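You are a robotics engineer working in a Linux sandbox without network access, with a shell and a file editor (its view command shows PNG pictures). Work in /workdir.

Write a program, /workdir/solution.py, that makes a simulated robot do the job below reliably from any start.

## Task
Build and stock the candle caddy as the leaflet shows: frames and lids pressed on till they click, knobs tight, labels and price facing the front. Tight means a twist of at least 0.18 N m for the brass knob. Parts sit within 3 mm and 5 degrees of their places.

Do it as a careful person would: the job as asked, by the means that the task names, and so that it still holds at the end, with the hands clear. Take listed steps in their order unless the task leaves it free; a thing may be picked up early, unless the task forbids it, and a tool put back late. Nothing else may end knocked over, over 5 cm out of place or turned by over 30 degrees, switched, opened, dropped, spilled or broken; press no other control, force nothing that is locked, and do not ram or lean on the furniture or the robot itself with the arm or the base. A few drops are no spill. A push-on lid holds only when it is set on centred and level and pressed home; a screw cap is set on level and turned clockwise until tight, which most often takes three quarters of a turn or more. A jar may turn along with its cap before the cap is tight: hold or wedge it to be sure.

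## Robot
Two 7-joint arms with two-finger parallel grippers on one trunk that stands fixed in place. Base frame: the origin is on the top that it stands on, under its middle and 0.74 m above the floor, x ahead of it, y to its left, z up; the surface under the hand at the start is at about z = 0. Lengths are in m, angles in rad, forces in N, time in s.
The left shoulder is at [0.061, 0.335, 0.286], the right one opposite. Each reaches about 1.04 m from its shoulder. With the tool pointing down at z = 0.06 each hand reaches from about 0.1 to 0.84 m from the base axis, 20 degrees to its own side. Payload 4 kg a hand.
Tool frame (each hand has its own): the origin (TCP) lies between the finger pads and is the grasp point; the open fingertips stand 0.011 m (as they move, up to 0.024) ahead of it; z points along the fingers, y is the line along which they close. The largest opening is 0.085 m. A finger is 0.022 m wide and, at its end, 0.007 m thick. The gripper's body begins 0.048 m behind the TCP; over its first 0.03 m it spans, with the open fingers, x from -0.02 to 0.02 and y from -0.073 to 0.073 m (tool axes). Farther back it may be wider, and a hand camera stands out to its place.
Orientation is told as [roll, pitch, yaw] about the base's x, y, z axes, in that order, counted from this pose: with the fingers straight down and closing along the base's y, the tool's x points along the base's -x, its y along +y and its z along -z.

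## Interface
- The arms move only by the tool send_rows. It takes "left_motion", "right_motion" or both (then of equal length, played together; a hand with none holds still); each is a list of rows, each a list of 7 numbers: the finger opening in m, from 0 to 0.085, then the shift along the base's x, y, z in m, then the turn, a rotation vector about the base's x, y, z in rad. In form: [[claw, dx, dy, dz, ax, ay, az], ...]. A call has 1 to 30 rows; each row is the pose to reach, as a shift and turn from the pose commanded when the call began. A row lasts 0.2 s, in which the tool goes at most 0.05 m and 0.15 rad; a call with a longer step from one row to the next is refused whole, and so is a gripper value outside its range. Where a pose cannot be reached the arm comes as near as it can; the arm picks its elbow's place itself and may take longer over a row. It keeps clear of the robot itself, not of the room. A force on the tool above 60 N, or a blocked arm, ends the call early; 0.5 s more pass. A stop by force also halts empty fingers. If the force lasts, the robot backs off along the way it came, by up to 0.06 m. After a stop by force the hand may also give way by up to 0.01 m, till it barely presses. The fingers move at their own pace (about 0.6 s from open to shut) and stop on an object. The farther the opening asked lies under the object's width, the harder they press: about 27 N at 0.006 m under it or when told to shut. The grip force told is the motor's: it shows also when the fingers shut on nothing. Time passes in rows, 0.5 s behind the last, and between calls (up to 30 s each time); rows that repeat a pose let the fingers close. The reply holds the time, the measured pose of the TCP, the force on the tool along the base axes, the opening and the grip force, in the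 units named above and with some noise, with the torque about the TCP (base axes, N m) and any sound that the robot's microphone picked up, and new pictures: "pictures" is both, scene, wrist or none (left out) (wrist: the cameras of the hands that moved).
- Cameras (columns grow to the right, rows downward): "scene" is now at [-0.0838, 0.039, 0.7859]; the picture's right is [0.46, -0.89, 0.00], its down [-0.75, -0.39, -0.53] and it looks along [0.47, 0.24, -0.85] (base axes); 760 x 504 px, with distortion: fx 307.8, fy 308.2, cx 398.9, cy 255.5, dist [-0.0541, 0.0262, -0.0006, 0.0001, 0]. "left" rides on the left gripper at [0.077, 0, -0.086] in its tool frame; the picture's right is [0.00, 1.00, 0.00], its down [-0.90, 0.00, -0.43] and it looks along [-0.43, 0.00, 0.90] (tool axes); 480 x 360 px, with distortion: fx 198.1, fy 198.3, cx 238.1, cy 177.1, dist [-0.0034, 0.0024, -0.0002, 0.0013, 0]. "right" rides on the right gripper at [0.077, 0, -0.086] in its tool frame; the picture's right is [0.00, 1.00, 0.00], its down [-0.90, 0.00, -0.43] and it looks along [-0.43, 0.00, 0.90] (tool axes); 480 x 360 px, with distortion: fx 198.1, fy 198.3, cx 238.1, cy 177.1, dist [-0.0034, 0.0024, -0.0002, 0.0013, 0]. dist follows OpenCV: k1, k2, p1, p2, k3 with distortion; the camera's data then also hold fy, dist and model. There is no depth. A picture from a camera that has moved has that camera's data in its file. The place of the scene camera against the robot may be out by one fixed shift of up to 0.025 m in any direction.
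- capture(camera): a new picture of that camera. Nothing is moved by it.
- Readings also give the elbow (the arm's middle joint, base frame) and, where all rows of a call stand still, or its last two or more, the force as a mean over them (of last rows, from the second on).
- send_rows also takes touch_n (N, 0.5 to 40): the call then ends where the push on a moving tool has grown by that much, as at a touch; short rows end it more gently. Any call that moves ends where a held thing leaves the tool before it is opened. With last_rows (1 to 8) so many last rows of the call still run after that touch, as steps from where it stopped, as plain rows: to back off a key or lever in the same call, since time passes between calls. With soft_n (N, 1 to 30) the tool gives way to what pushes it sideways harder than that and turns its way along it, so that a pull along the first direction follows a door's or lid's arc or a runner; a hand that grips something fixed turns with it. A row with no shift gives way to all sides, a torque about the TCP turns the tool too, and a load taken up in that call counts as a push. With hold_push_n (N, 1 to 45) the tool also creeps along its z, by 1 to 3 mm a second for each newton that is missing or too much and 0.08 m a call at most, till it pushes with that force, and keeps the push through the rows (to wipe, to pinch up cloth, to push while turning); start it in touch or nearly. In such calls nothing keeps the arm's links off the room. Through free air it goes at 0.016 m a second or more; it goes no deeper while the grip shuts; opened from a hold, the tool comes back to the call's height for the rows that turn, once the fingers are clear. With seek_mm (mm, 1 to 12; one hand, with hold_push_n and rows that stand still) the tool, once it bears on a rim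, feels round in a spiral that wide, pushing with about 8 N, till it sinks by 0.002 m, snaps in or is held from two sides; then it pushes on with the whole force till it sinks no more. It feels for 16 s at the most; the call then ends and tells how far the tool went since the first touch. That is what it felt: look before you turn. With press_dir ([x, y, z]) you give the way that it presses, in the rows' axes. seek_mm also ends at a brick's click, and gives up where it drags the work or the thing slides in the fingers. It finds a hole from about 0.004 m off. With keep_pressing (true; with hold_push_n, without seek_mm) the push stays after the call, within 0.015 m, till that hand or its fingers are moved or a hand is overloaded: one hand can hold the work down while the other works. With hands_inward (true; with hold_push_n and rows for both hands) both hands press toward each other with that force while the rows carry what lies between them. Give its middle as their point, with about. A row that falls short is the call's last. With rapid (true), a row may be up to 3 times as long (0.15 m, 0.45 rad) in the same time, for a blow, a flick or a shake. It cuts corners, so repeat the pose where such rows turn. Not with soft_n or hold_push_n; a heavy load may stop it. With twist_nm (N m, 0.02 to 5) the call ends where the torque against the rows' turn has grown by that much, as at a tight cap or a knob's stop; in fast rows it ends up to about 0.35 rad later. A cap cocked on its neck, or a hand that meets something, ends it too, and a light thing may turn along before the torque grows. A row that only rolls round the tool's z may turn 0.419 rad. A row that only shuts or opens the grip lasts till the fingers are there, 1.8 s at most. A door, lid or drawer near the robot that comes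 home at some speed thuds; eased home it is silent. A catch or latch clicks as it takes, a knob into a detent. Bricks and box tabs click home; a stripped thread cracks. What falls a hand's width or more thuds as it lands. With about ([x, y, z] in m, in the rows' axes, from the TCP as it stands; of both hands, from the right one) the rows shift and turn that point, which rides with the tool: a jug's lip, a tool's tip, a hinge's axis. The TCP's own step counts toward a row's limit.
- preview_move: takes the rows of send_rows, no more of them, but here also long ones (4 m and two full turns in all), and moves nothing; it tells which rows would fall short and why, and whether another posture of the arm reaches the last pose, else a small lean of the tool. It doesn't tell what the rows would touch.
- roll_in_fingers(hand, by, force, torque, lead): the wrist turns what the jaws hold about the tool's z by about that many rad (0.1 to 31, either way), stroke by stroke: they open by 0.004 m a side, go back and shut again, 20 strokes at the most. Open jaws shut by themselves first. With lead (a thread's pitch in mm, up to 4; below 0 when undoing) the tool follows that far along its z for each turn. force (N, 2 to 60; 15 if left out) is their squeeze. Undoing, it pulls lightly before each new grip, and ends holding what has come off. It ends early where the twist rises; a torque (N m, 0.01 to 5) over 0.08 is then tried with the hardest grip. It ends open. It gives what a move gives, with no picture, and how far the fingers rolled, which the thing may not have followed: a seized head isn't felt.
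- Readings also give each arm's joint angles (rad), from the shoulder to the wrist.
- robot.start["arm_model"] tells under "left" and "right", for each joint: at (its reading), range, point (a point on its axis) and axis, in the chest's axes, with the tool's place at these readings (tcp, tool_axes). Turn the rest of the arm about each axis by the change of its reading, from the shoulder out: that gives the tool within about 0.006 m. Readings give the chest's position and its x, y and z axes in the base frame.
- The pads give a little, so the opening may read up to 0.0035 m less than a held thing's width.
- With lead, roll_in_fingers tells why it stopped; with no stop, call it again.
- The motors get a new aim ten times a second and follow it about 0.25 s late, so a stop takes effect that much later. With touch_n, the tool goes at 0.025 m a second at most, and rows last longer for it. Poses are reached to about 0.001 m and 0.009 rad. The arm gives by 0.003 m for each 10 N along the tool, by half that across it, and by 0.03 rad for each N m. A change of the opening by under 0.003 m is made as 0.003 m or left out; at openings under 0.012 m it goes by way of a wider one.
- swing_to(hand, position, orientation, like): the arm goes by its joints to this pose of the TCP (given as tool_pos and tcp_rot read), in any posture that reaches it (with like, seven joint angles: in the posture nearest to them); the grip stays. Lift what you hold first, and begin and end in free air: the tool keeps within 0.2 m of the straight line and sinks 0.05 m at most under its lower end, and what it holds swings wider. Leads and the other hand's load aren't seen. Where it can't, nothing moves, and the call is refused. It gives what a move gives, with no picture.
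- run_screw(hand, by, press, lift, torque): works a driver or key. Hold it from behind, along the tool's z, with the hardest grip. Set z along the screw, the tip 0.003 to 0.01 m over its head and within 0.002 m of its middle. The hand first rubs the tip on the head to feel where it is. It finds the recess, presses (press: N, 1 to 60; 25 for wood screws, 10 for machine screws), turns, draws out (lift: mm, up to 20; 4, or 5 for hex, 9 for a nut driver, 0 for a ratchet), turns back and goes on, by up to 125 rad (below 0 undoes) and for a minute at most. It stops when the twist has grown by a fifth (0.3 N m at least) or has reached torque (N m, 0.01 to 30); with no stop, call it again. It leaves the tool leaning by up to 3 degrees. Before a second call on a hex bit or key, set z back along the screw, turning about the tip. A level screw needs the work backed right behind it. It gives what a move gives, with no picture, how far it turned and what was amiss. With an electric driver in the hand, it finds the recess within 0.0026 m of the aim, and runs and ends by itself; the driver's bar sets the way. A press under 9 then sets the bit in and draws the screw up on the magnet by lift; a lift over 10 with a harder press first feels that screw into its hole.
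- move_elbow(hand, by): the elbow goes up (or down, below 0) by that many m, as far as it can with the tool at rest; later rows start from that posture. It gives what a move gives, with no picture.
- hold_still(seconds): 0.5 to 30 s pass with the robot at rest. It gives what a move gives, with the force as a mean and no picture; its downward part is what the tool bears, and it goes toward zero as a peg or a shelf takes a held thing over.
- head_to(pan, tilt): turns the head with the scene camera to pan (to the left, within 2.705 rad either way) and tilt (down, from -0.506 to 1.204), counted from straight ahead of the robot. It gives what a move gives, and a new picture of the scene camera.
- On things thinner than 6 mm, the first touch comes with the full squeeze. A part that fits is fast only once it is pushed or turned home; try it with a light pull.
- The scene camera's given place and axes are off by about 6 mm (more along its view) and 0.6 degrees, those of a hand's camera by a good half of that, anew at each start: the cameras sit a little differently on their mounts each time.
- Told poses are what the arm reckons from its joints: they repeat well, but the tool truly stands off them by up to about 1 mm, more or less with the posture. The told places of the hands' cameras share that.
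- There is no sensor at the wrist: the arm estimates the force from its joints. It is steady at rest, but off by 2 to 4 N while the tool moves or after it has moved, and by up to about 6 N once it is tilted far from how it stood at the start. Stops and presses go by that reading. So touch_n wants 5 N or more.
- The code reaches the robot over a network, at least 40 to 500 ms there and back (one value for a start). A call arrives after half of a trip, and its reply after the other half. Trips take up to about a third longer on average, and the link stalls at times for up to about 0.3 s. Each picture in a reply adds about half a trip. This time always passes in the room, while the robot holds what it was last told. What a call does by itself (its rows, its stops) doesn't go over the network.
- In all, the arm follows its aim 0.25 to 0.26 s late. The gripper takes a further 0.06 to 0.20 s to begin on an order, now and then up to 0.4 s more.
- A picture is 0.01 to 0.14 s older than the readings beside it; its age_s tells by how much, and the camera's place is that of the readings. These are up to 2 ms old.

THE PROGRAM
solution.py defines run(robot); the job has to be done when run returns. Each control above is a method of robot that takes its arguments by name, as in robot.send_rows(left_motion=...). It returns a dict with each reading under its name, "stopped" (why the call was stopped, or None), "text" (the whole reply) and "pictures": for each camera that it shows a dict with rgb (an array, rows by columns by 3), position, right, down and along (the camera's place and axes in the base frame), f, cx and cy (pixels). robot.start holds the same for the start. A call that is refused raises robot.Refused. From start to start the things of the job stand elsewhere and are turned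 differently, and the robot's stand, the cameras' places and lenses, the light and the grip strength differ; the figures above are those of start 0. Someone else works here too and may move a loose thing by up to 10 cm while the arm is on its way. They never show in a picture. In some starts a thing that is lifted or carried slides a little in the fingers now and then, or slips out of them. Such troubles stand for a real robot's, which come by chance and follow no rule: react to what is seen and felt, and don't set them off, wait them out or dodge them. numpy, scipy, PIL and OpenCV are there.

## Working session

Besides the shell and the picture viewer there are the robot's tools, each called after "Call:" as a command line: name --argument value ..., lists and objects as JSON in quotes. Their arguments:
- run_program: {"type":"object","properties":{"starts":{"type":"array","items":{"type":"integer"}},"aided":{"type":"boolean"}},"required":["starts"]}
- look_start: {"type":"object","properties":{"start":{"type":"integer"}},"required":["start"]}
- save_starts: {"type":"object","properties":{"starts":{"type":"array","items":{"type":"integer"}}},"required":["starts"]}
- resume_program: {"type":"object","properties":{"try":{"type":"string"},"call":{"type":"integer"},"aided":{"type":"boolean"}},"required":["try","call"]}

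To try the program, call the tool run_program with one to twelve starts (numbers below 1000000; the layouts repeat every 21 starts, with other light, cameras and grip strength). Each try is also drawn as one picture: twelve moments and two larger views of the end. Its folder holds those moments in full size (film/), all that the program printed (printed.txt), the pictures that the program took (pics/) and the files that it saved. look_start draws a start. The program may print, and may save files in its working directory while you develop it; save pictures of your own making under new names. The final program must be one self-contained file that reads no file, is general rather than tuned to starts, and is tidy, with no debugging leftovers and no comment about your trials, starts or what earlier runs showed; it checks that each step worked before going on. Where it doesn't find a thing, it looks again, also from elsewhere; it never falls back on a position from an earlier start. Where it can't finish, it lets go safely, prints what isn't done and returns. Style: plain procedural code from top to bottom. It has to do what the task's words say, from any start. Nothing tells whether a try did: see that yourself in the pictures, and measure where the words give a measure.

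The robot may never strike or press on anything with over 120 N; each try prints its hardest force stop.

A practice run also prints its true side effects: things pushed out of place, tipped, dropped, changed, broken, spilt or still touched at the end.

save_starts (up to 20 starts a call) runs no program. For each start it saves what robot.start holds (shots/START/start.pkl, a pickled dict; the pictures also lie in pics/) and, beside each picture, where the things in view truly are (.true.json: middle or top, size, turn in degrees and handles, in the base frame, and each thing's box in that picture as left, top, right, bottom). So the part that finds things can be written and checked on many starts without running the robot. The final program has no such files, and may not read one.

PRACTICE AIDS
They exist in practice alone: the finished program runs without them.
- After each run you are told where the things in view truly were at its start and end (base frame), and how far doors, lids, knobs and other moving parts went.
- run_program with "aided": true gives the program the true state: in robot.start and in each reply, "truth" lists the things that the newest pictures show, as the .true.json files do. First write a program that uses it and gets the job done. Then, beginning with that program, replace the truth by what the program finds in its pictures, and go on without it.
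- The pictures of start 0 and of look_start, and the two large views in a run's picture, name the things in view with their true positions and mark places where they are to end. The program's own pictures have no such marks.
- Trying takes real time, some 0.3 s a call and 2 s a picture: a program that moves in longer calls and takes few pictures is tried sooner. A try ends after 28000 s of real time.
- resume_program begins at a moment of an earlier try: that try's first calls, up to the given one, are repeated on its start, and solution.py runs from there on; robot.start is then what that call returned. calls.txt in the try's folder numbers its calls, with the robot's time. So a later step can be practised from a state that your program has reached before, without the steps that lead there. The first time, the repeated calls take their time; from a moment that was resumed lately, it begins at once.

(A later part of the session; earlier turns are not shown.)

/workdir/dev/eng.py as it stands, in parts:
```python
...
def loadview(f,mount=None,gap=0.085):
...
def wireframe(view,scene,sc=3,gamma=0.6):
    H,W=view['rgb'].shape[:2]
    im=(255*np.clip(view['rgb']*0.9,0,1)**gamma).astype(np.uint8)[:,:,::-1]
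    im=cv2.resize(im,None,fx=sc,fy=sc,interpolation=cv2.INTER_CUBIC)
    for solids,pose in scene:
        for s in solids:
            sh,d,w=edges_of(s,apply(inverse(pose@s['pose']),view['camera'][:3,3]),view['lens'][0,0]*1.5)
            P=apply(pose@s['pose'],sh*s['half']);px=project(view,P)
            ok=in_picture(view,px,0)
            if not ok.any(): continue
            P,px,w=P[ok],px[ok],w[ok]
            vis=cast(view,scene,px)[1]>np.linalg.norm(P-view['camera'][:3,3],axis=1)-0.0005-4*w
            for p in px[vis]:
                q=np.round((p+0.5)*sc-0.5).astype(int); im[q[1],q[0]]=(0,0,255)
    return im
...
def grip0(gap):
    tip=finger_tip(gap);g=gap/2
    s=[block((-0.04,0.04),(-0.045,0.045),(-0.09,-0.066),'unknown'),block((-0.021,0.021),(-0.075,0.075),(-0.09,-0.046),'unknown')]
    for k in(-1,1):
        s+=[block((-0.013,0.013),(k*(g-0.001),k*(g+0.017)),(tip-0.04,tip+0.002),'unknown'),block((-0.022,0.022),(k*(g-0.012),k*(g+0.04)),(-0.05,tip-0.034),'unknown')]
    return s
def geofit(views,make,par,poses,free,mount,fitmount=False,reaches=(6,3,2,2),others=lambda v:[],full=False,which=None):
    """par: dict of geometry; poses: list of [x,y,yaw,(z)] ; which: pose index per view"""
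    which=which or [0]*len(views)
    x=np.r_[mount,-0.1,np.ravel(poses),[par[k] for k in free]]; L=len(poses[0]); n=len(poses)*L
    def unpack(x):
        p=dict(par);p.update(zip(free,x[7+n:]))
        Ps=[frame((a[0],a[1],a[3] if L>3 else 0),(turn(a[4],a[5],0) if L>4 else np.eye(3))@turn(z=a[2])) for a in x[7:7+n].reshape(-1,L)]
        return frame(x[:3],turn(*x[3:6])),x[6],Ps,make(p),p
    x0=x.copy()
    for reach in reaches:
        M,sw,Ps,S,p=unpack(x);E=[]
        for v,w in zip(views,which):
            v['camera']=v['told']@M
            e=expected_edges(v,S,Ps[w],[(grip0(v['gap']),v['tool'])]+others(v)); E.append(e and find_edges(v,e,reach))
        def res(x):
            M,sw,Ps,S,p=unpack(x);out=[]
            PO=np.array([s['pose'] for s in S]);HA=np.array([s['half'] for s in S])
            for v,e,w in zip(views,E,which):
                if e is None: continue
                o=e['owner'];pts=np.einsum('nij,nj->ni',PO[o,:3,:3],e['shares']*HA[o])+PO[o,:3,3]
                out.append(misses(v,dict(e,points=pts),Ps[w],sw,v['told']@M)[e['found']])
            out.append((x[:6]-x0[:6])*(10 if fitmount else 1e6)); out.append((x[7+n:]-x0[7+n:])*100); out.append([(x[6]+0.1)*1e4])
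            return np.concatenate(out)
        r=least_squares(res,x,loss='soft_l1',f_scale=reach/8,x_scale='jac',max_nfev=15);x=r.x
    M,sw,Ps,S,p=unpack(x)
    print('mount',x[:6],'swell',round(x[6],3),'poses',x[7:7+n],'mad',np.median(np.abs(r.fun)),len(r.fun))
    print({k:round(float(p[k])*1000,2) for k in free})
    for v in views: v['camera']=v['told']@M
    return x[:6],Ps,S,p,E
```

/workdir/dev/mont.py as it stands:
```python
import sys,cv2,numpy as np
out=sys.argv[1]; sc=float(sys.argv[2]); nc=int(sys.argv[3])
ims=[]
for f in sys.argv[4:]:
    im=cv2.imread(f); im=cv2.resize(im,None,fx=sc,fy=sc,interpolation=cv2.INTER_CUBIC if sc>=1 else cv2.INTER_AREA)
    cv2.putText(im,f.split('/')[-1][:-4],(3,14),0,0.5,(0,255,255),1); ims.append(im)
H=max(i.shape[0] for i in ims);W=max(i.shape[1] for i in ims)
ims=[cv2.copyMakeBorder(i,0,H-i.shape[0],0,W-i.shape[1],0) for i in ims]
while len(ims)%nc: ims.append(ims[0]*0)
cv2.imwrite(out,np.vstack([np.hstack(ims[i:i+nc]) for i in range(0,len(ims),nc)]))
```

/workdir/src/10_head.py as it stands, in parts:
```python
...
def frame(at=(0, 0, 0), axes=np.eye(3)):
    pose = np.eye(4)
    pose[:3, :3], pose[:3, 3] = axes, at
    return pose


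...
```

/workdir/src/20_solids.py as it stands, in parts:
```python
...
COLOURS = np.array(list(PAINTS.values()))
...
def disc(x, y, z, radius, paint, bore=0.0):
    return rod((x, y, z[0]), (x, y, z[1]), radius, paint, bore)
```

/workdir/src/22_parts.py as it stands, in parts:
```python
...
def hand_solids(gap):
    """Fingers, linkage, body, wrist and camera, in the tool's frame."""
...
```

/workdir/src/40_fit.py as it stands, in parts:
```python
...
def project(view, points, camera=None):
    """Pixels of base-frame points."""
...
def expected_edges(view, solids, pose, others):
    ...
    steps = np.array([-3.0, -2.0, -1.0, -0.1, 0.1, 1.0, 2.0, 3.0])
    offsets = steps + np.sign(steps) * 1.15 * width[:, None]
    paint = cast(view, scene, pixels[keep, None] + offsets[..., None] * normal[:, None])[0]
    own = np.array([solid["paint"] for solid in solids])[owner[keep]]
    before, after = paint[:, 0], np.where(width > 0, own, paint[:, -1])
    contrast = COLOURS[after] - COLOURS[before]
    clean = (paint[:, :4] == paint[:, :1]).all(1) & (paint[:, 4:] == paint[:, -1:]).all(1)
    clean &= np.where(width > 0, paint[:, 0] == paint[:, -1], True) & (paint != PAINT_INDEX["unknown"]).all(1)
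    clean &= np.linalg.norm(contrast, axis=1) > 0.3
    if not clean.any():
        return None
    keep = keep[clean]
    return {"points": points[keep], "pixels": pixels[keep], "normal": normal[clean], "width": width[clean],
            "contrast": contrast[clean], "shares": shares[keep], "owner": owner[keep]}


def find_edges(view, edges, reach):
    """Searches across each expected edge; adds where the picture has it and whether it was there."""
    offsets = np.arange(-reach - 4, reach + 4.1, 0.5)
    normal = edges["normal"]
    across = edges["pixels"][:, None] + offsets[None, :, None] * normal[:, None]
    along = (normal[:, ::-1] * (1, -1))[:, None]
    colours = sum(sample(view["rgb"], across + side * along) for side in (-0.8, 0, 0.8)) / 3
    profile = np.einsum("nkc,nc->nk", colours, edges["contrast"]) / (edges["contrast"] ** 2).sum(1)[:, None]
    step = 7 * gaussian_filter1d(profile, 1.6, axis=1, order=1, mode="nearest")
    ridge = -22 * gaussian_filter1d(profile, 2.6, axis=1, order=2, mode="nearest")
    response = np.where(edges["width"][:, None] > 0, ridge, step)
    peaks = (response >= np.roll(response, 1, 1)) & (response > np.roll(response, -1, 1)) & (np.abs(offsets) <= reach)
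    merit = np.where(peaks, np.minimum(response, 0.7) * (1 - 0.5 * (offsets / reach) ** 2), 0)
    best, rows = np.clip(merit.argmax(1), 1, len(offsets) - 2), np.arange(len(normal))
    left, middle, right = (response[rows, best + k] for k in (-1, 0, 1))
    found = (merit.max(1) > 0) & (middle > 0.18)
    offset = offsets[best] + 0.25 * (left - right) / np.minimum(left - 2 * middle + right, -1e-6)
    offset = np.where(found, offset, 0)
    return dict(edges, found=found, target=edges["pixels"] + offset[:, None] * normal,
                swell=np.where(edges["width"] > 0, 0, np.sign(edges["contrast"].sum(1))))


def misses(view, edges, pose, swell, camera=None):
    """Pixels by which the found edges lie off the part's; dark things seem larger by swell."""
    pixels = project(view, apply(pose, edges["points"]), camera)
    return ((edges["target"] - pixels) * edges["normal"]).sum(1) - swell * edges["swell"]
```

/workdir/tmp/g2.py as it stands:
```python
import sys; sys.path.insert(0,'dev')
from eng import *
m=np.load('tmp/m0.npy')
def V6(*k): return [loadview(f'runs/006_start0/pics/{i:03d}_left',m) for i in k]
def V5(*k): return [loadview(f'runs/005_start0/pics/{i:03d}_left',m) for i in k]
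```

```bash
cd /workdir; cat runs/007_start0/printed.txt | cut -c1-330; python3 dev/mont.py tmp/a.png 1 4 $(ls runs/007_start0/pics/*.png | grep -v 000_)
```

```text
trav 29 rows 0.02s zmax 0.42: t 7.0 p [ 0.3599 -0.3303  0.4205] off [-0.1 -0.3  0.5] [-0. -3. -6.] F [0.4, 0.3, 0.2] M [-0.01, -0.03, 0.1] gap 0.0852 0.0 q3 0.513 stop None
trav 29 rows 0.02s zmax 0.26: t 13.9 p [0.4375 0.4777 0.1135] off [-0.5 -0.3 -0.5] [ 1.  7. -0.] F [-0.5, -0.4, -0.5] M [0.12, 0.0, 0.02] gap 0.0752 0.0 q3 0.08 stop None
  fit brown candle [ 0.4358  0.4772 -0.    ] rpy [ 0.    0.   96.89] moved [-2.2 -0.8 -0. ] [ -0.    0.  -19.3] q 0.66 97
at grasp: t 15.0 p [0.4356 0.477  0.0544] off [-0.2 -0.2  0.4] [1. 5. 1.] F [-0.9, -0.2, -0.5] M [0.11, -0.13, 0.02] gap 0.0752 0.0 q3 0.063 stop None
  fit brown candle [0.4355 0.4769 0.    ] rpy [ 0.    0.   96.87] moved [-0.3 -0.3  0. ] [-0.   0.  -0.3] q 0.6 111
shut: t 16.2 p [0.4357 0.4772 0.0543] off [-0.1  0.   0.3] [2. 3. 1.] F [-0.4, 0.3, -0.3] M [0.15, -0.11, 0.05] gap 0.0468 26.7 q3 0.063 stop None
   TEXT ["left joints allow a turn about the tool's z of: [3.84, -4.363]"]
  fit brown candle [ 0.4361  0.4764 -0.    ] rpy [ 0.    0.   98.79] moved [ 0.6 -0.5 -0. ] [ 0.   0.  33.4] q 0.59 76
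lifted: t 17.3 p [0.4357 0.4771 0.0943] off [-0.1 -0.1  0.3] [2. 2. 0.] F [0.0, 1.3, -1.8] M [-0.11, 0.0, -0.03] gap 0.0468 27.3 q3 0.07 stop None
   TEXT ["left joints allow a turn about the tool's z of: [3.84, -4.363]"]
  fit brown candle [0.4359 0.477  0.0406] rpy [ 0.47 -0.38 98.73] moved [-0.3  0.7  0.6] [ 5.3 10.1  0. ] q 0.91 107
trav 8 rows 0.03s zmax 0.15: t 19.8 p [0.3722 0.3103 0.1063] off [-0.4 -0.6  0.6] [-0. -2. -2.] F [-0.2, -0.2, -0.4] M [0.09, 0.03, 0.03] gap 0.0468 27.5 q3 -0.028 stop None
  fit brown candle [0.374  0.3098 0.0531] rpy [-0.1  -0.1  87.55] moved [ 1.4 -0.2  0.5] [-3.  -5.9  0. ] q 0.81 34
  fit base [0.3665 0.2258 0.    ] rpy [ 0.    0.   85.72] moved [ 0.  -0.3  0. ] [-0.   0.  -2.4] q 0.93 504
above: t 20.7 p [0.3717 0.312  0.0728] off [ 0.1  0.4 -0.5] [-0. -2. -1.] F [-0.9, -0.4, -2.4] M [0.12, -0.13, 0.06] gap 0.0468 27.2 q3 -0.023 stop None
touch: t 21.9 p [0.3716 0.312  0.0663] off [0. 0. 0.] [0. 0. 0.] F [-1.4, -0.2, 0.1] M [0.07, -0.12, 0.0] gap 0.0468 26.8 q3 -0.021 stop stopped in row 1 (left hand): the force on the tool changed by as much as was asked; the commanded pose now lies on the row's line, as far along as the tool got
   TEXT ["left joints allow a turn about the tool's z of: [4.363, -4.363]", "stopped in row 1 (left hand): the force on the tool changed by as much as was asked; the commanded pose now lies on the row's line, as far along as the tool got"]
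expected z 0.06431334291562035
open: t 22.9 p [0.3717 0.3119 0.0662] off [ 0.1 -0.1 -0.1] [0. 0. 0.] F [-1.1, -0.3, -0.6] M [0.08, -0.18, 0.01] gap 0.0652 0.0 q3 -0.021 stop None
   TEXT ["left joints allow a turn about the tool's z of: [4.363, -4.363]"]
  fit brown candle [0.3729 0.311  0.0117] rpy [ 0.    0.   83.16] moved [0.  0.4 0. ] [ -0.   -0.  -44.8] q 0.85 41
trav 13 rows 0.01s zmax 0.11: t 27.1 p [0.5641 0.0263 0.091 ] off [ 0.1 -0.7 -0.5] [ 2.  2. -1.] F [0.0, -0.1, -0.6] M [0.1, 0.02, 0.06] gap 0.0752 0.1 q3 -0.019 stop None
  fit lid [0.5652 0.0269 0.    ] rpy [-0.  -0.  -2.2] moved [ 1.2 -0.1  0. ] [ -0.   -0.  -38.4] q 0.84 65
at grasp: t 28.2 p [0.5661 0.0265 0.0259] off [ 0.9 -0.4  0.4] [-0. -2. -1.] F [-1.0, -0.6, -0.2] M [0.11, -0.14, 0.13] gap 0.0752 0.2 q3 -0.016 stop None
  fit lid [0.564  0.0273 0.    ] rpy [-0.   -0.   -9.03] moved [-1.2  0.3  0. ] [  -0.     0.  -119.2] q 0.54 59
shut: t 29.4 p [0.5656 0.0267 0.0253] off [ 0.4 -0.2 -0.2] [-0. -2. -1.] F [-1.3, -0.5, -0.9] M [0.12, -0.18, 0.08] gap 0.0484 26.7 q3 -0.016 stop None
   TEXT ["left joints allow a turn about the tool's z of: [4.189, -3.142]"]
  fit lid [0.5636 0.0254 0.    ] rpy [-0.    0.   -3.08] moved [-0.3 -1.9  0. ] [ -0.    0.  103.8] q 0.54 39
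lifted: t 30.3 p [0.5657 0.0265 0.0615] off [ 0.5 -0.4  0. ] [-0. -2. -1.] F [-1.0, -0.4, -0.6] M [0.08, -0.04, 0.12] gap 0.0484 27.1 q3 -0.017 stop None
   TEXT ["left joints allow a turn about the tool's z of: [4.189, -3.142]"]
  fit lid [0.5637 0.0255 0.0363] rpy [-2.15  0.2  -3.09] moved [-0.1  0.3  0.1] [-37.2   5.5  -0.1] q 1.0 71
trav 8 rows 0.01s zmax 0.30: t 32.7 p [0.4992 0.0499 0.3001] off [-0.8 -0.1  0.1] [-0. -2. -1.] F [-0.1, 0.3, -0.8] M [-0.05, -0.15, 0.03] gap 0.0484 27.0 q3 -0.026 stop None
trav 21 rows 0.02s zmax 0.42: t 35.7 p [ 0.3384 -0.2149  0.4207] off [0. 0. 0.] [0. 0. 0.] F [0.3, -1.7, -2.0] M [0.4, -0.32, 0.06] gap 0.0852 0.0 q3 0.674 stop stopped in row 13 (right hand): the arm was blocked (forearm on something outside); the commanded pose is now the measured one
trav 12 rows 0.01s zmax 0.42: t 38.8 p [ 0.3603 -0.3305  0.4211] off [ 0.3 -0.5  1.1] [2. 2. 6.] F [-0.3, 0.1, -0.2] M [-0.04, -0.2, 0.1] gap 0.0852 0.1 q3 0.464 stop None
trav 14 rows 0.01s zmax 0.30: t 42.2 p [0.3721 0.3113 0.1269] off [-0.8  0.3 -0.3] [-0. -2. -1.] F [-1.7, 0.9, -0.3] M [-0.16, -0.33, 0.06] gap 0.0484 27.0 q3 0.073 stop None
  fit lid [0.3697 0.3103 0.1016] rpy [-2.97  1.22 -3.1 ] moved [-0.3  0.  -0.1] [-13.4  18.5   0.1] q 0.96 50
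  fit brown candle [0.3724 0.3111 0.0117] rpy [ 0.    0.   83.16] moved [-0.5  0.1 -0. ] [-0.  0.  0.] q 0.9 18
above: t 43.1 p [0.3754 0.3117 0.102 ] off [-0.2 -0.  -0.3] [ 0.  0. -1.] F [-0.4, 0.9, 0.2] M [-0.12, -0.03, -0.02] gap 0.0484 26.3 q3 0.066 stop None
touch: t 44.3 p [0.3754 0.3113 0.0948] off [0. 0. 0.] [0. 0. 0.] F [-0.8, 0.1, 1.4] M [0.06, -0.18, 0.03] gap 0.0484 27.0 q3 0.065 stop stopped in row 1 (left hand): the force on the tool changed by as much as was asked; the commanded pose now lies on the row's line, as far along as the tool got
   TEXT ["left joints allow a turn about the tool's z of: [4.363, -4.363]", 'stops so far: 1', "stopped in row 1 (left hand): the force on the tool changed by as much as was asked; the commanded pose now lies on the row's line, as far along as the tool got"]
expected z 0.09226559448692309
push 10: t 46.6 p [0.3759 0.3117 0.0934] off [0. 0. 0.] [0. 0. 0.] F [-1.1, -0.3, 9.4] M [0.03, -0.2, 0.0] gap 0.048 26.7 q3 0.065 stop None
   TEXT ["left joints allow a turn about the tool's z of: [4.363, -4.363]", 'stops so far: 1']
push 16: t 48.7 p [0.3761 0.3117 0.0933] off [0. 0. 0.] [0. 0. 0.] F [-2.2, -0.2, 14.7] M [0.01, -0.16, 0.01] gap 0.048 26.6 q3 0.065 stop None
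   TEXT ["left joints allow a turn about the tool's z of: [4.363, -4.363]", 'stops so far: 1']
push 22: t 50.9 p [0.3764 0.3118 0.0931] off [0. 0. 0.] [0. 0. 0.] F [-3.4, -0.3, 21.7] M [0.03, -0.13, -0.01] gap 0.048 27.1 q3 0.063 stop None
   TEXT ["left joints allow a turn about the tool's z of: [4.363, -4.363]", 'stops so far: 1']
push 30: t 53.0 p [0.3768 0.3116 0.0931] off [0. 0. 0.] [0. 0. 0.] F [-5.3, 0.0, 29.6] M [0.01, -0.09, -0.02] gap 0.048 26.9 q3 0.063 stop None
   TEXT ["left joints allow a turn about the tool's z of: [4.363, -4.363]", 'stops so far: 1']
open: t 55.1 p [0.3764 0.3116 0.0939] off [-0.4  0.   0.8] [0. 0. 0.] F [-1.2, 0.3, 0.0] M [-0.06, -0.21, 0.02] gap 0.0652 0.1 q3 0.063 stop None
   TEXT ["left joints allow a turn about the tool's z of: [4.363, -4.363]", 'stops so far: 1']
  fit lid [0.3756 0.3116 0.0694] rpy [-0.5   0.37 83.15] moved [3.2 0.5 2.7] [-7.4 -7.9  0. ] q 1.0 83
```

View /workdir/tmp/a.png

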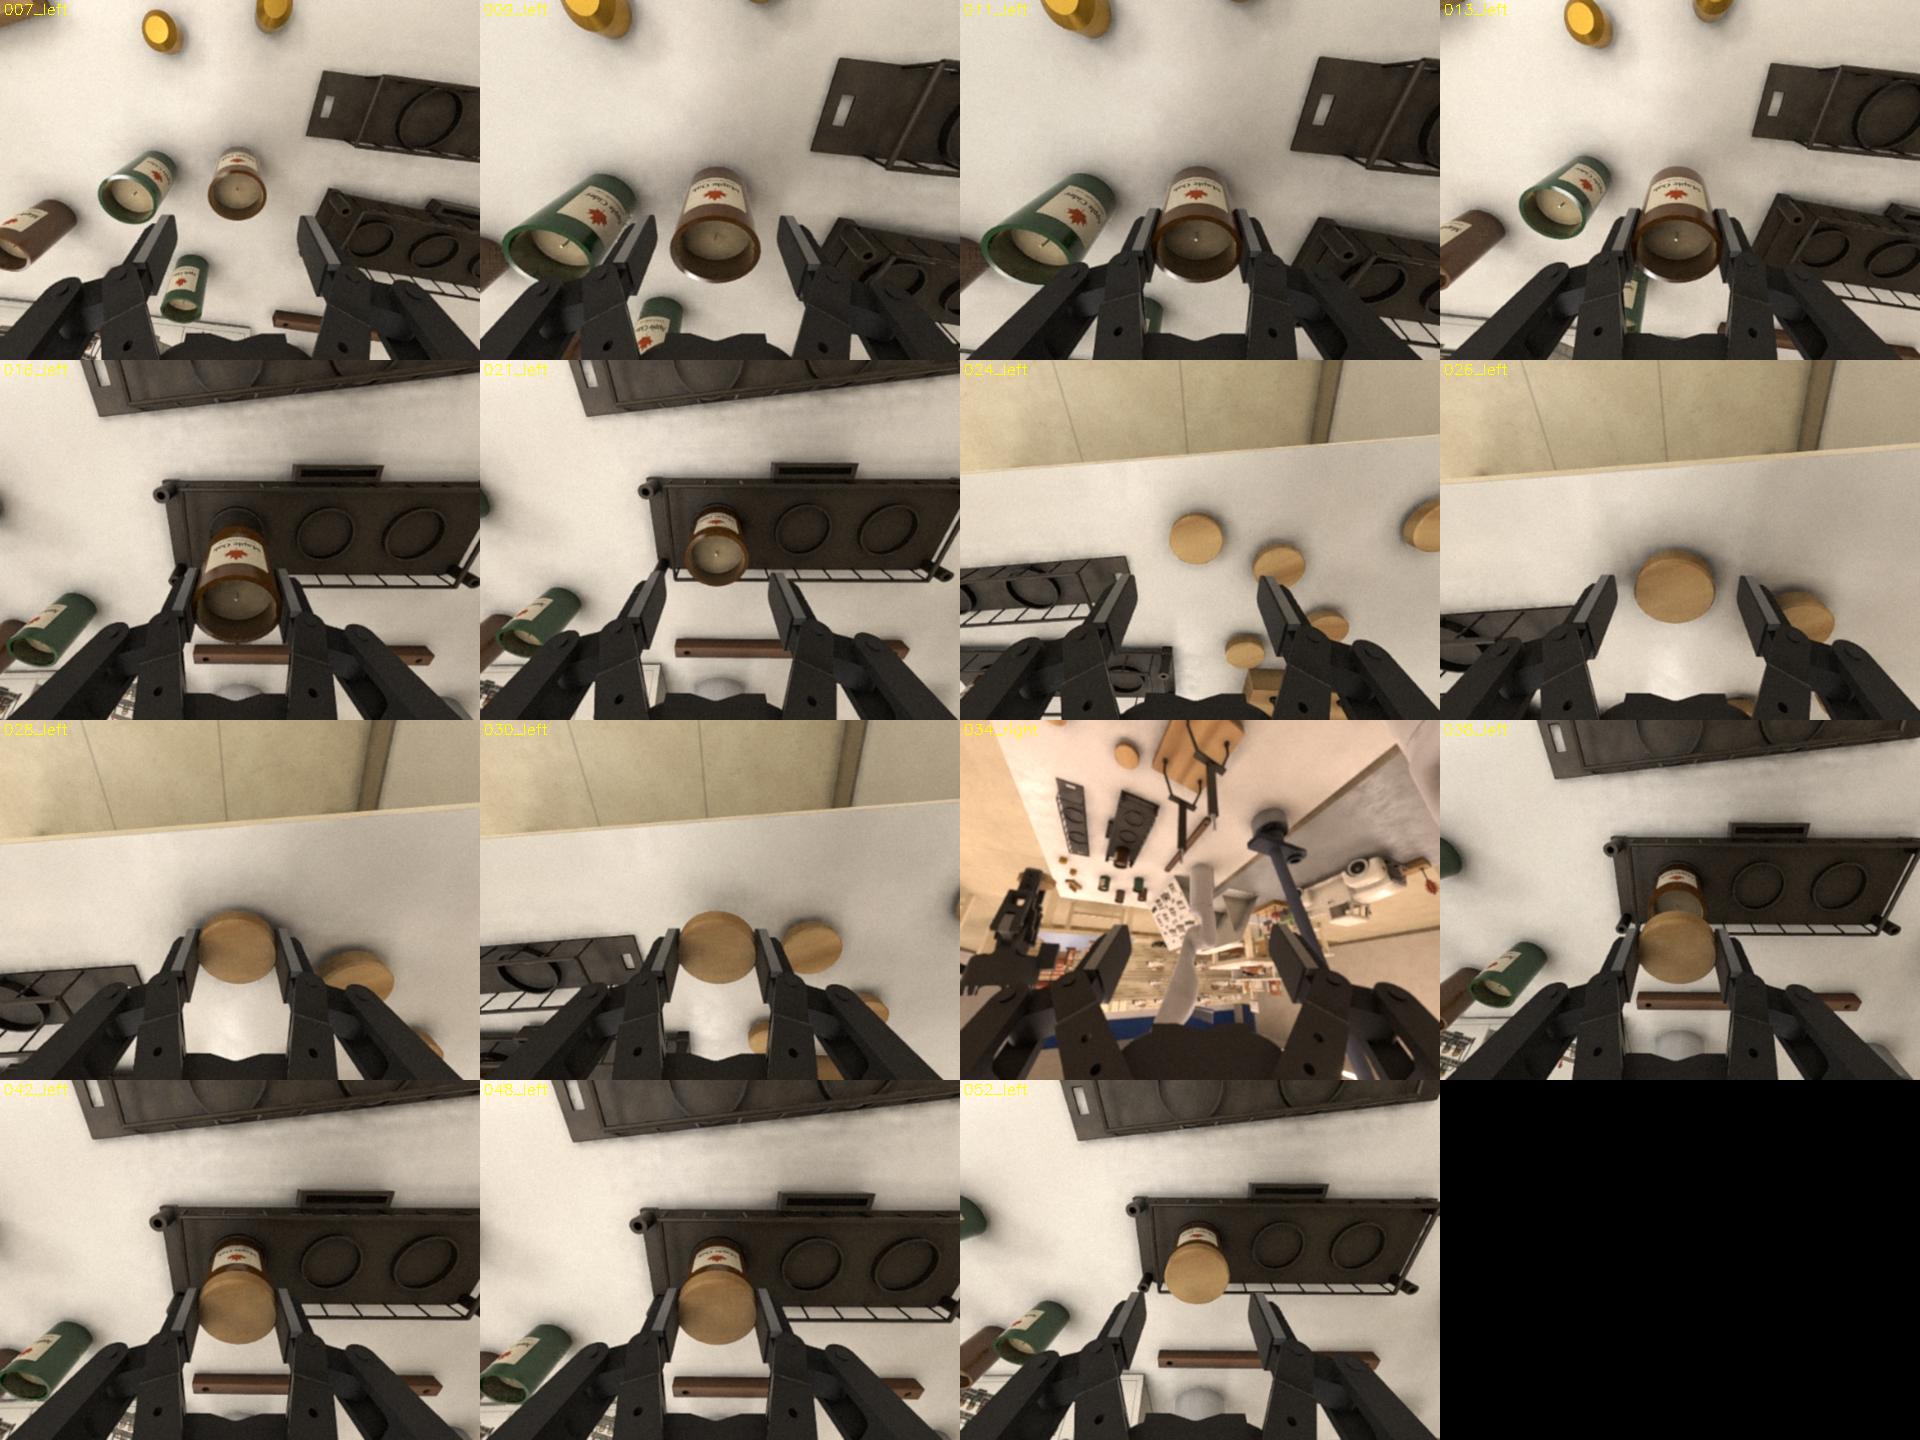

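```bash
cd /workdir; cat runs/007_start0/calls.txt | head -60 | cut -c1-200; cat > tmp/t.py <<'EOF'
exec(open('tmp/g2.py').read())
def V7(*k): return [loadview(f'runs/007_start0/pics/{i:03d}_left',m) for i in k]
ims=[]
def crop(v,scene,P,w=600,h=600,sc=6):
    x,y=(project(v,P)*sc).astype(int); im=cv2.copyMakeBorder(wireframe(v,scene,sc,1.0),h,h,w,w,0); return im[y+h//2:y+h//2+h,x+w//2:x+w//2+w]
V=V7(24,26)+V6(81,84,86,89)
for v in V[:2]: v['gap']=0.075
def make(p): return [disc(0,0,(p['h'],p['H']),p['R'],'oak'),disc(0,0,(0,p['h']),p['r'],'unknown')]
_,Ps,S,p,E=geofit(V,make,dict(H=0.017,R=0.0245,r=0.018,h=0.007),[[0.564,0.027,0]],['R','h','H'],m,False,reaches=(4,3,2,2))
ims=[crop(v,[(S,Ps[0])],(0.564,0.027,0.012)) for v in V[:3]]
V=V7(30,38,52)
ims+=[crop(v,[(S,frame((9,9,9)))],P) for v,P in zip(V,[(0.565,0.027,0.05),(0.372,0.311,0.11),(0.376,0.311,0.08)])]
cv2.imwrite('tmp/a.png',np.vstack([np.hstack(ims[:3]),np.hstack(ims[3:])]))
EOF
sed -i 's/            if not ok.any(): continue/            if not ok.any(): continue/' dev/eng.py; python3 tmp/t.py
```

```text
1 4.8 s send_rows
2 7.0 s send_rows
3 11.7 s send_rows
4 13.9 s send_rows
5 13.9 s capture
6 15.0 s send_rows
7 15.0 s capture
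8 16.2 s send_rows
9 16.3 s capture
10 17.3 s send_rows
11 17.3 s capture
12 19.8 s send_rows
13 19.8 s capture
14 20.7 s send_rows
15 21.9 s send_rows
16 22.9 s send_rows
17 23.8 s send_rows
18 23.9 s capture
19 27.1 s send_rows
20 27.2 s capture
21 28.2 s send_rows
22 28.2 s capture
23 29.4 s send_rows
24 29.5 s capture
25 30.3 s send_rows
26 30.4 s capture
27 32.7 s send_rows
28 35.7 s send_rows
29 35.8 s capture
30 38.8 s send_rows
31 42.2 s send_rows
32 42.2 s capture
33 43.1 s send_rows
34 44.3 s send_rows
35 44.4 s capture
36 46.6 s send_rows
37 48.7 s send_rows
38 50.9 s send_rows
39 53.0 s send_rows
40 53.1 s capture
41 55.1 s send_rows
42 56.1 s send_rows
43 56.1 s capture
mount [ 0.0011 -0.0041 -0.0001  0.0019 -0.002  -0.0045] swell -0.1 poses [ 0.564   0.027  -0.0001] mad 0.7863734259039379 311
{'R': 24.5, 'h': 7.0, 'H': 17.0}Traceback (most recent call last):
  File "/workdir/tmp/t.py", line 13, in <module>
    cv2.imwrite('tmp/a.png',np.vstack([np.hstack(ims[:3]),np.hstack(ims[3:])]))
                            ~~~~~~~~~^^^^^^^^^^^^^^^^^^^^^^^^^^^^^^^^^^^^^^^^^
    return _nx.concatenate(arrs, 0, dtype=dtype, casting=casting)
           ~~~~~~~~~~~~~~~^^^^^^^^^^^^^^^^^^^^^^^^^^^^^^^^^^^^^^^
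ValueError: all the input array dimensions except for the concatenation axis must match exactly, but along dimension 1, the array at index 0 has size 1200 and the array at index 1 has size 1800
```

View /workdir/tmp/a.png

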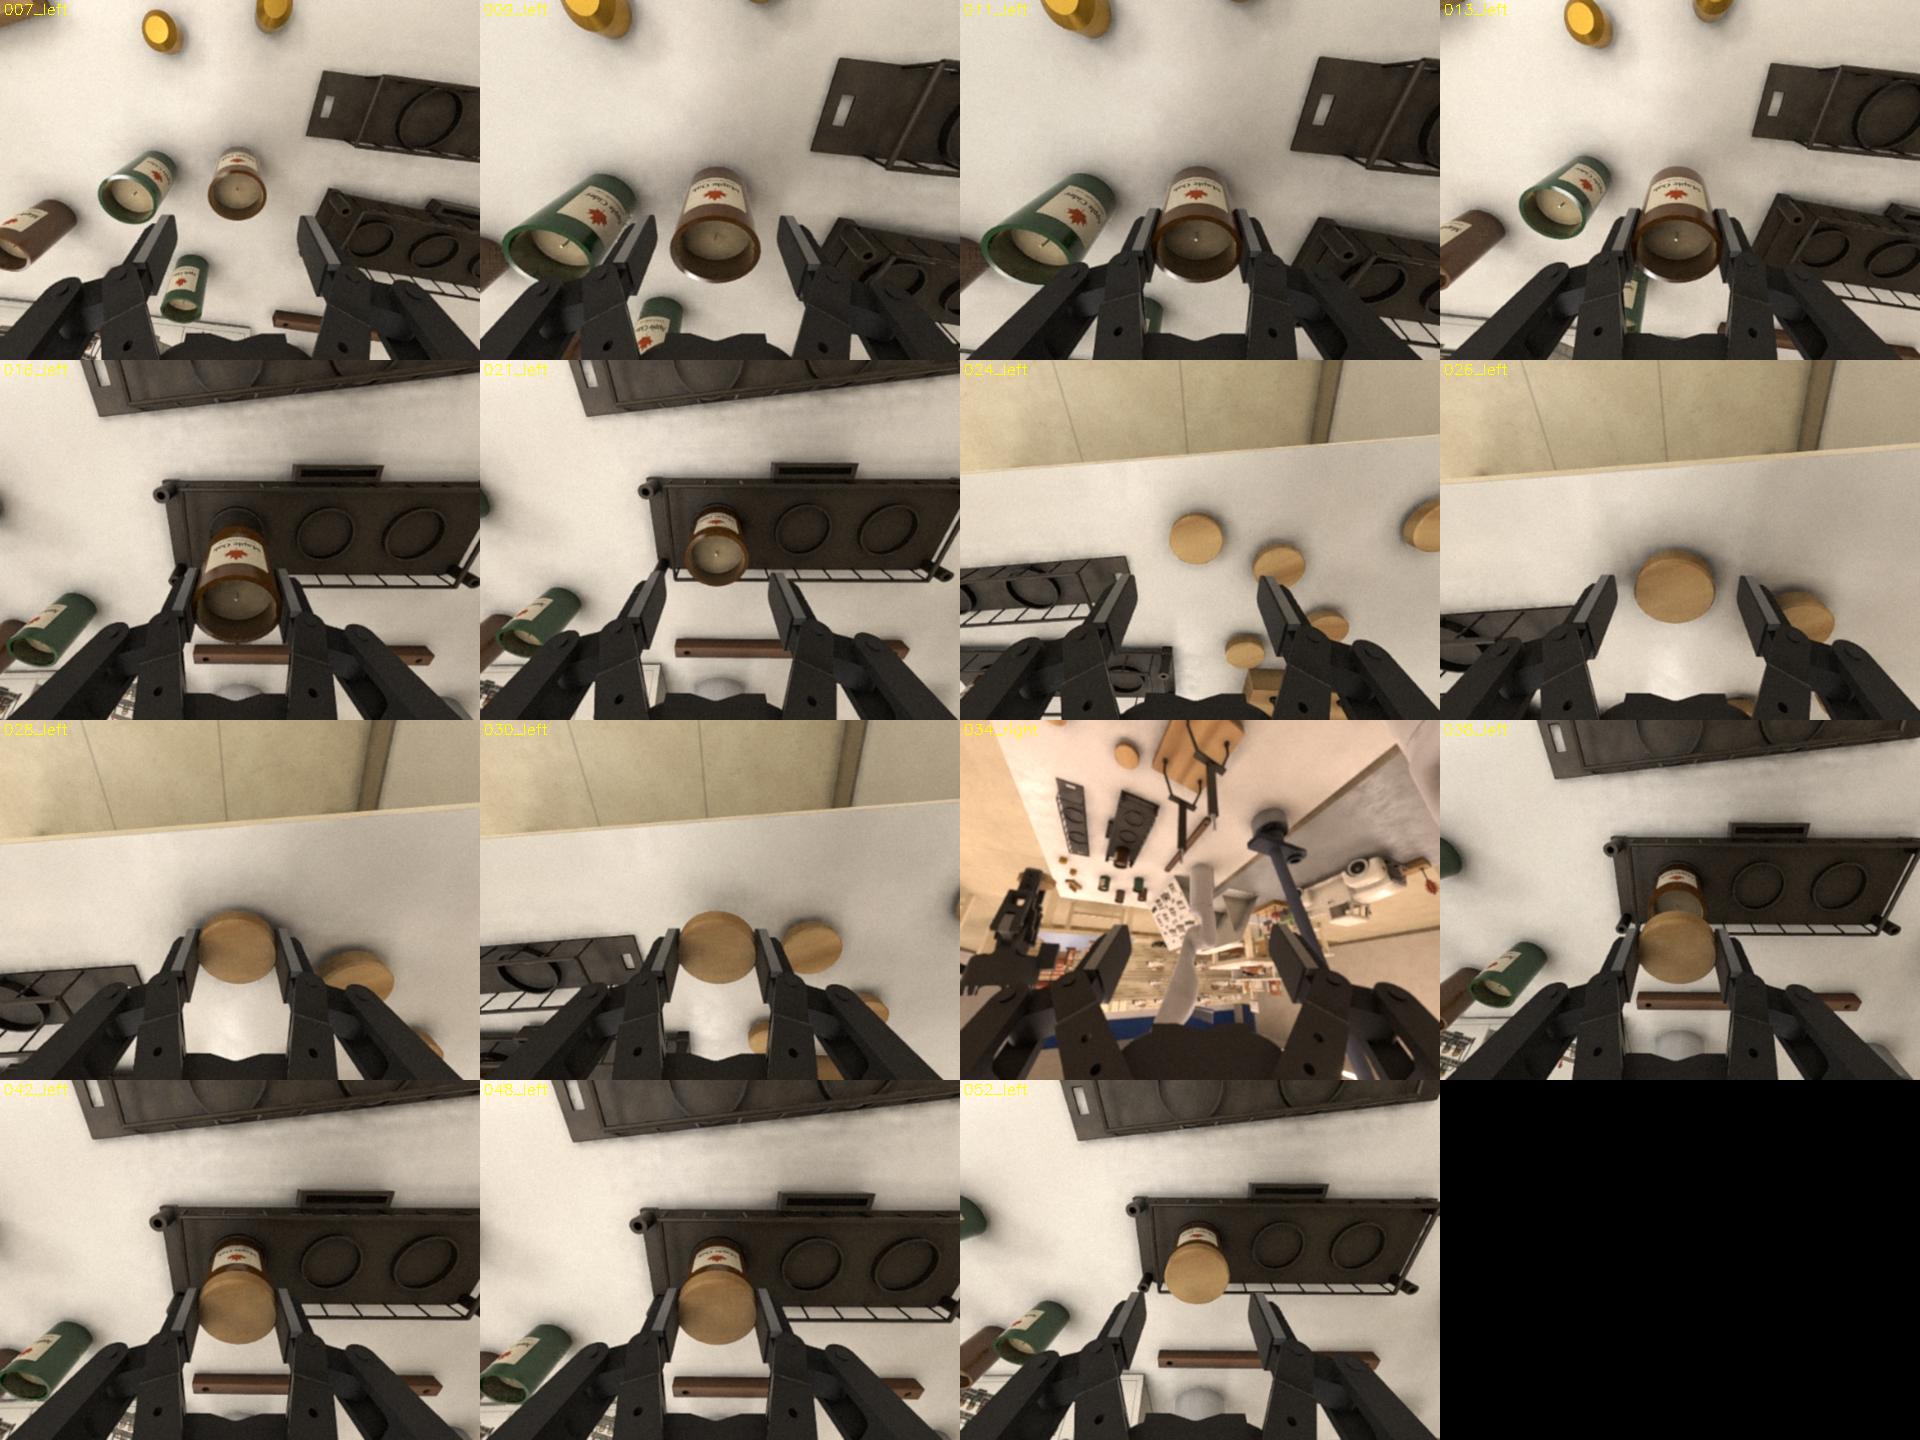

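```bash
cd /workdir; python3 - <<'EOF'
s=open('dev/eng.py').read()
s=s.replace("x_scale='jac',max_nfev=15","x_scale=1e-3,max_nfev=25").replace("out.append([(x[6]+0.1)*1e4])","out.append([(x[6]+0.1)*1e4]); out.append(x[7:7+n]-x0[7:7+n])")
s+='''
def crop(v,scene,P,w=480,h=480,sc=6,gamma=1.0):
    x,y=(project(v,np.array(P,float))*sc).astype(int); im=cv2.copyMakeBorder(wireframe(v,scene,sc,gamma),h,h,w,w,0); return im[y+h//2:y+h//2+h,x+w//2:x+w//2+w]
'''
open('dev/eng.py','w').write(s)
EOF
cat >> tmp/g2.py <<'EOF'
def VR(run,*k,gap=0.085,hand='left'): return [loadview(glob.glob(f'runs/{run:03d}_*')[0]+f'/pics/{i:03d}_{hand}',m,gap) for i in k]
EOF
cat > tmp/t.py <<'EOF'
exec(open('tmp/g2.py').read())
V=VR(7,24,26,gap=0.075)+V6(81,84,86,89)
def make(p): return [disc(0,0,(p['h'],p['H']),p['R'],'oak'),disc(0,0,(0,p['h']),p['r'],'unknown')]
_,Ps,S,p,E=geofit(V,make,dict(H=0.017,R=0.0245,r=0.018,h=0.007),[[0.564,0.027,0]],['R','h','H'],m,False,reaches=(4,3,2,2))
ims=[crop(v,[(S,Ps[0])],(0.564,0.027,0.012),540,540) for v in V[:2]]+[crop(V[1],[],(0.564,0.027,0.012),540,540)]
V=VR(7,30,38,52)
ims+=[crop(v,[],P,540,540) for v,P in zip(V,[(0.565,0.027,0.05),(0.372,0.311,0.11),(0.376,0.311,0.08)])]
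cv2.imwrite('tmp/b.png',np.vstack([np.hstack(ims[:3]),np.hstack(ims[3:])]))
EOF
python3 tmp/t.py
```

```text
mount [ 0.0011 -0.0041 -0.0001  0.0019 -0.002  -0.0045] swell -0.1 poses [0.5633 0.0267 0.0748] mad 0.8542998385077276 184
{'R': 29.95, 'h': 4.68, 'H': 14.67}
```

View /workdir/tmp/b.png

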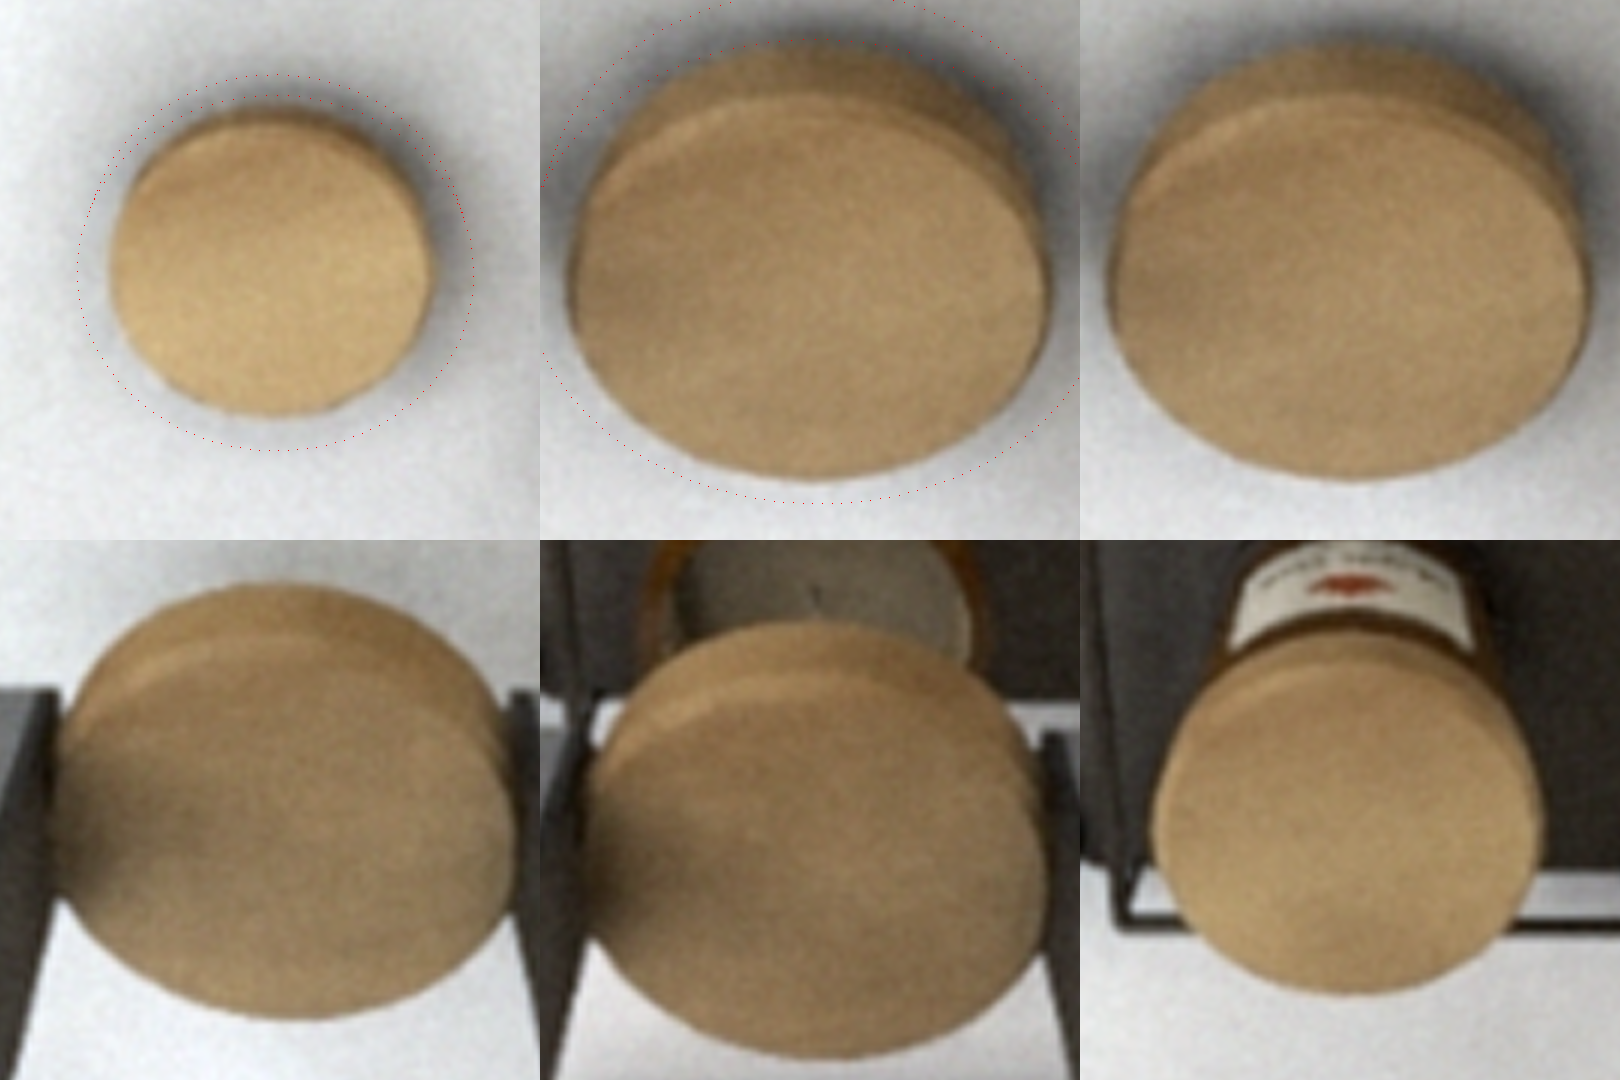

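```bash
cd /workdir; python3 - <<'EOF'
p='src/40_fit.py';s=open(p).read()
s=s.replace('''    clean &= np.linalg.norm(contrast, axis=1) > 0.3
''','''    light = np.minimum(COLOURS[before].sum(1), COLOURS[after].sum(1)) > 1.3
    contrast -= light[:, None] * contrast.mean(1, keepdims=True)       # shade is as dark as these: go by hue
    clean &= np.linalg.norm(contrast, axis=1) > np.where(light, 0.15, 0.3)
''')
s=s.replace('np.sign(edges["contrast"].sum(1))))','np.sign(edges["contrast"].sum(1).round(3))))')
open(p,'w').write(s)
s=open('dev/eng.py').read()
s=s.replace("[(grip0(v['gap']),v['tool'])]","[(hand_solids(v['gap']),v['tool'])]")
open('dev/eng.py','w').write(s)
EOF
cat > tmp/t.py <<'EOF'
exec(open('tmp/g2.py').read())
V=VR(7,24,26,gap=0.075)+VR(7,24,gap=0.075)+V6(66,78,93,95)+V5(26,29,31)
def make(p): return [disc(0,0,(p['h'],p['c']),p['R'],'oak'),disc(0,0,(p['c'],p['H']),p['t'],'oak'),disc(0,0,(0,p['h']),p['r'],'unknown')]
W=[0,0,1]+[2]*7
_,Ps,S,p,E=geofit(V,make,dict(H=0.017,R=0.0245,r=0.018,h=0.007,c=0.015,t=0.0225),[[0.564,0.027,0],[0.528,-0.05,0],[0.403,-0.022,0]],['R','h','c','t'],m,False,reaches=(4,3,2,2),which=W)
ims=[crop(V[i],[(S,Ps[W[i]])],Ps[W[i]][:3,3]+(0,0,0.01),480,480) for i in (0,1,3,5,6,7)]
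print([None if e is None else (len(e['found']),round(float(np.median(np.abs(misses(v,e,Ps[w],0)[e['found']]))),2)) for v,e,w in zip(V,E,W)])
cv2.imwrite('tmp/b.png',np.vstack([np.hstack(ims[:3]),np.hstack(ims[3:])]))
EOF
python3 tmp/t.py
```

```text
mount [ 0.0011 -0.0041 -0.0001  0.0019 -0.002  -0.0045] swell -0.1 poses [ 0.564   0.0273  0.0027  0.5292 -0.0503 -0.0017  0.4026 -0.0217 -0.0045] mad 0.27484900131826456 697
{'R': 24.48, 'h': 6.88, 'c': 16.55, 't': 24.19}
[(85, 0.55), (113, 0.13), (55, 0.11), (87, 0.47), (73, 0.28), (53, 1.29), None, (73, 0.4), (73, 0.14), (65, 0.27)]
```

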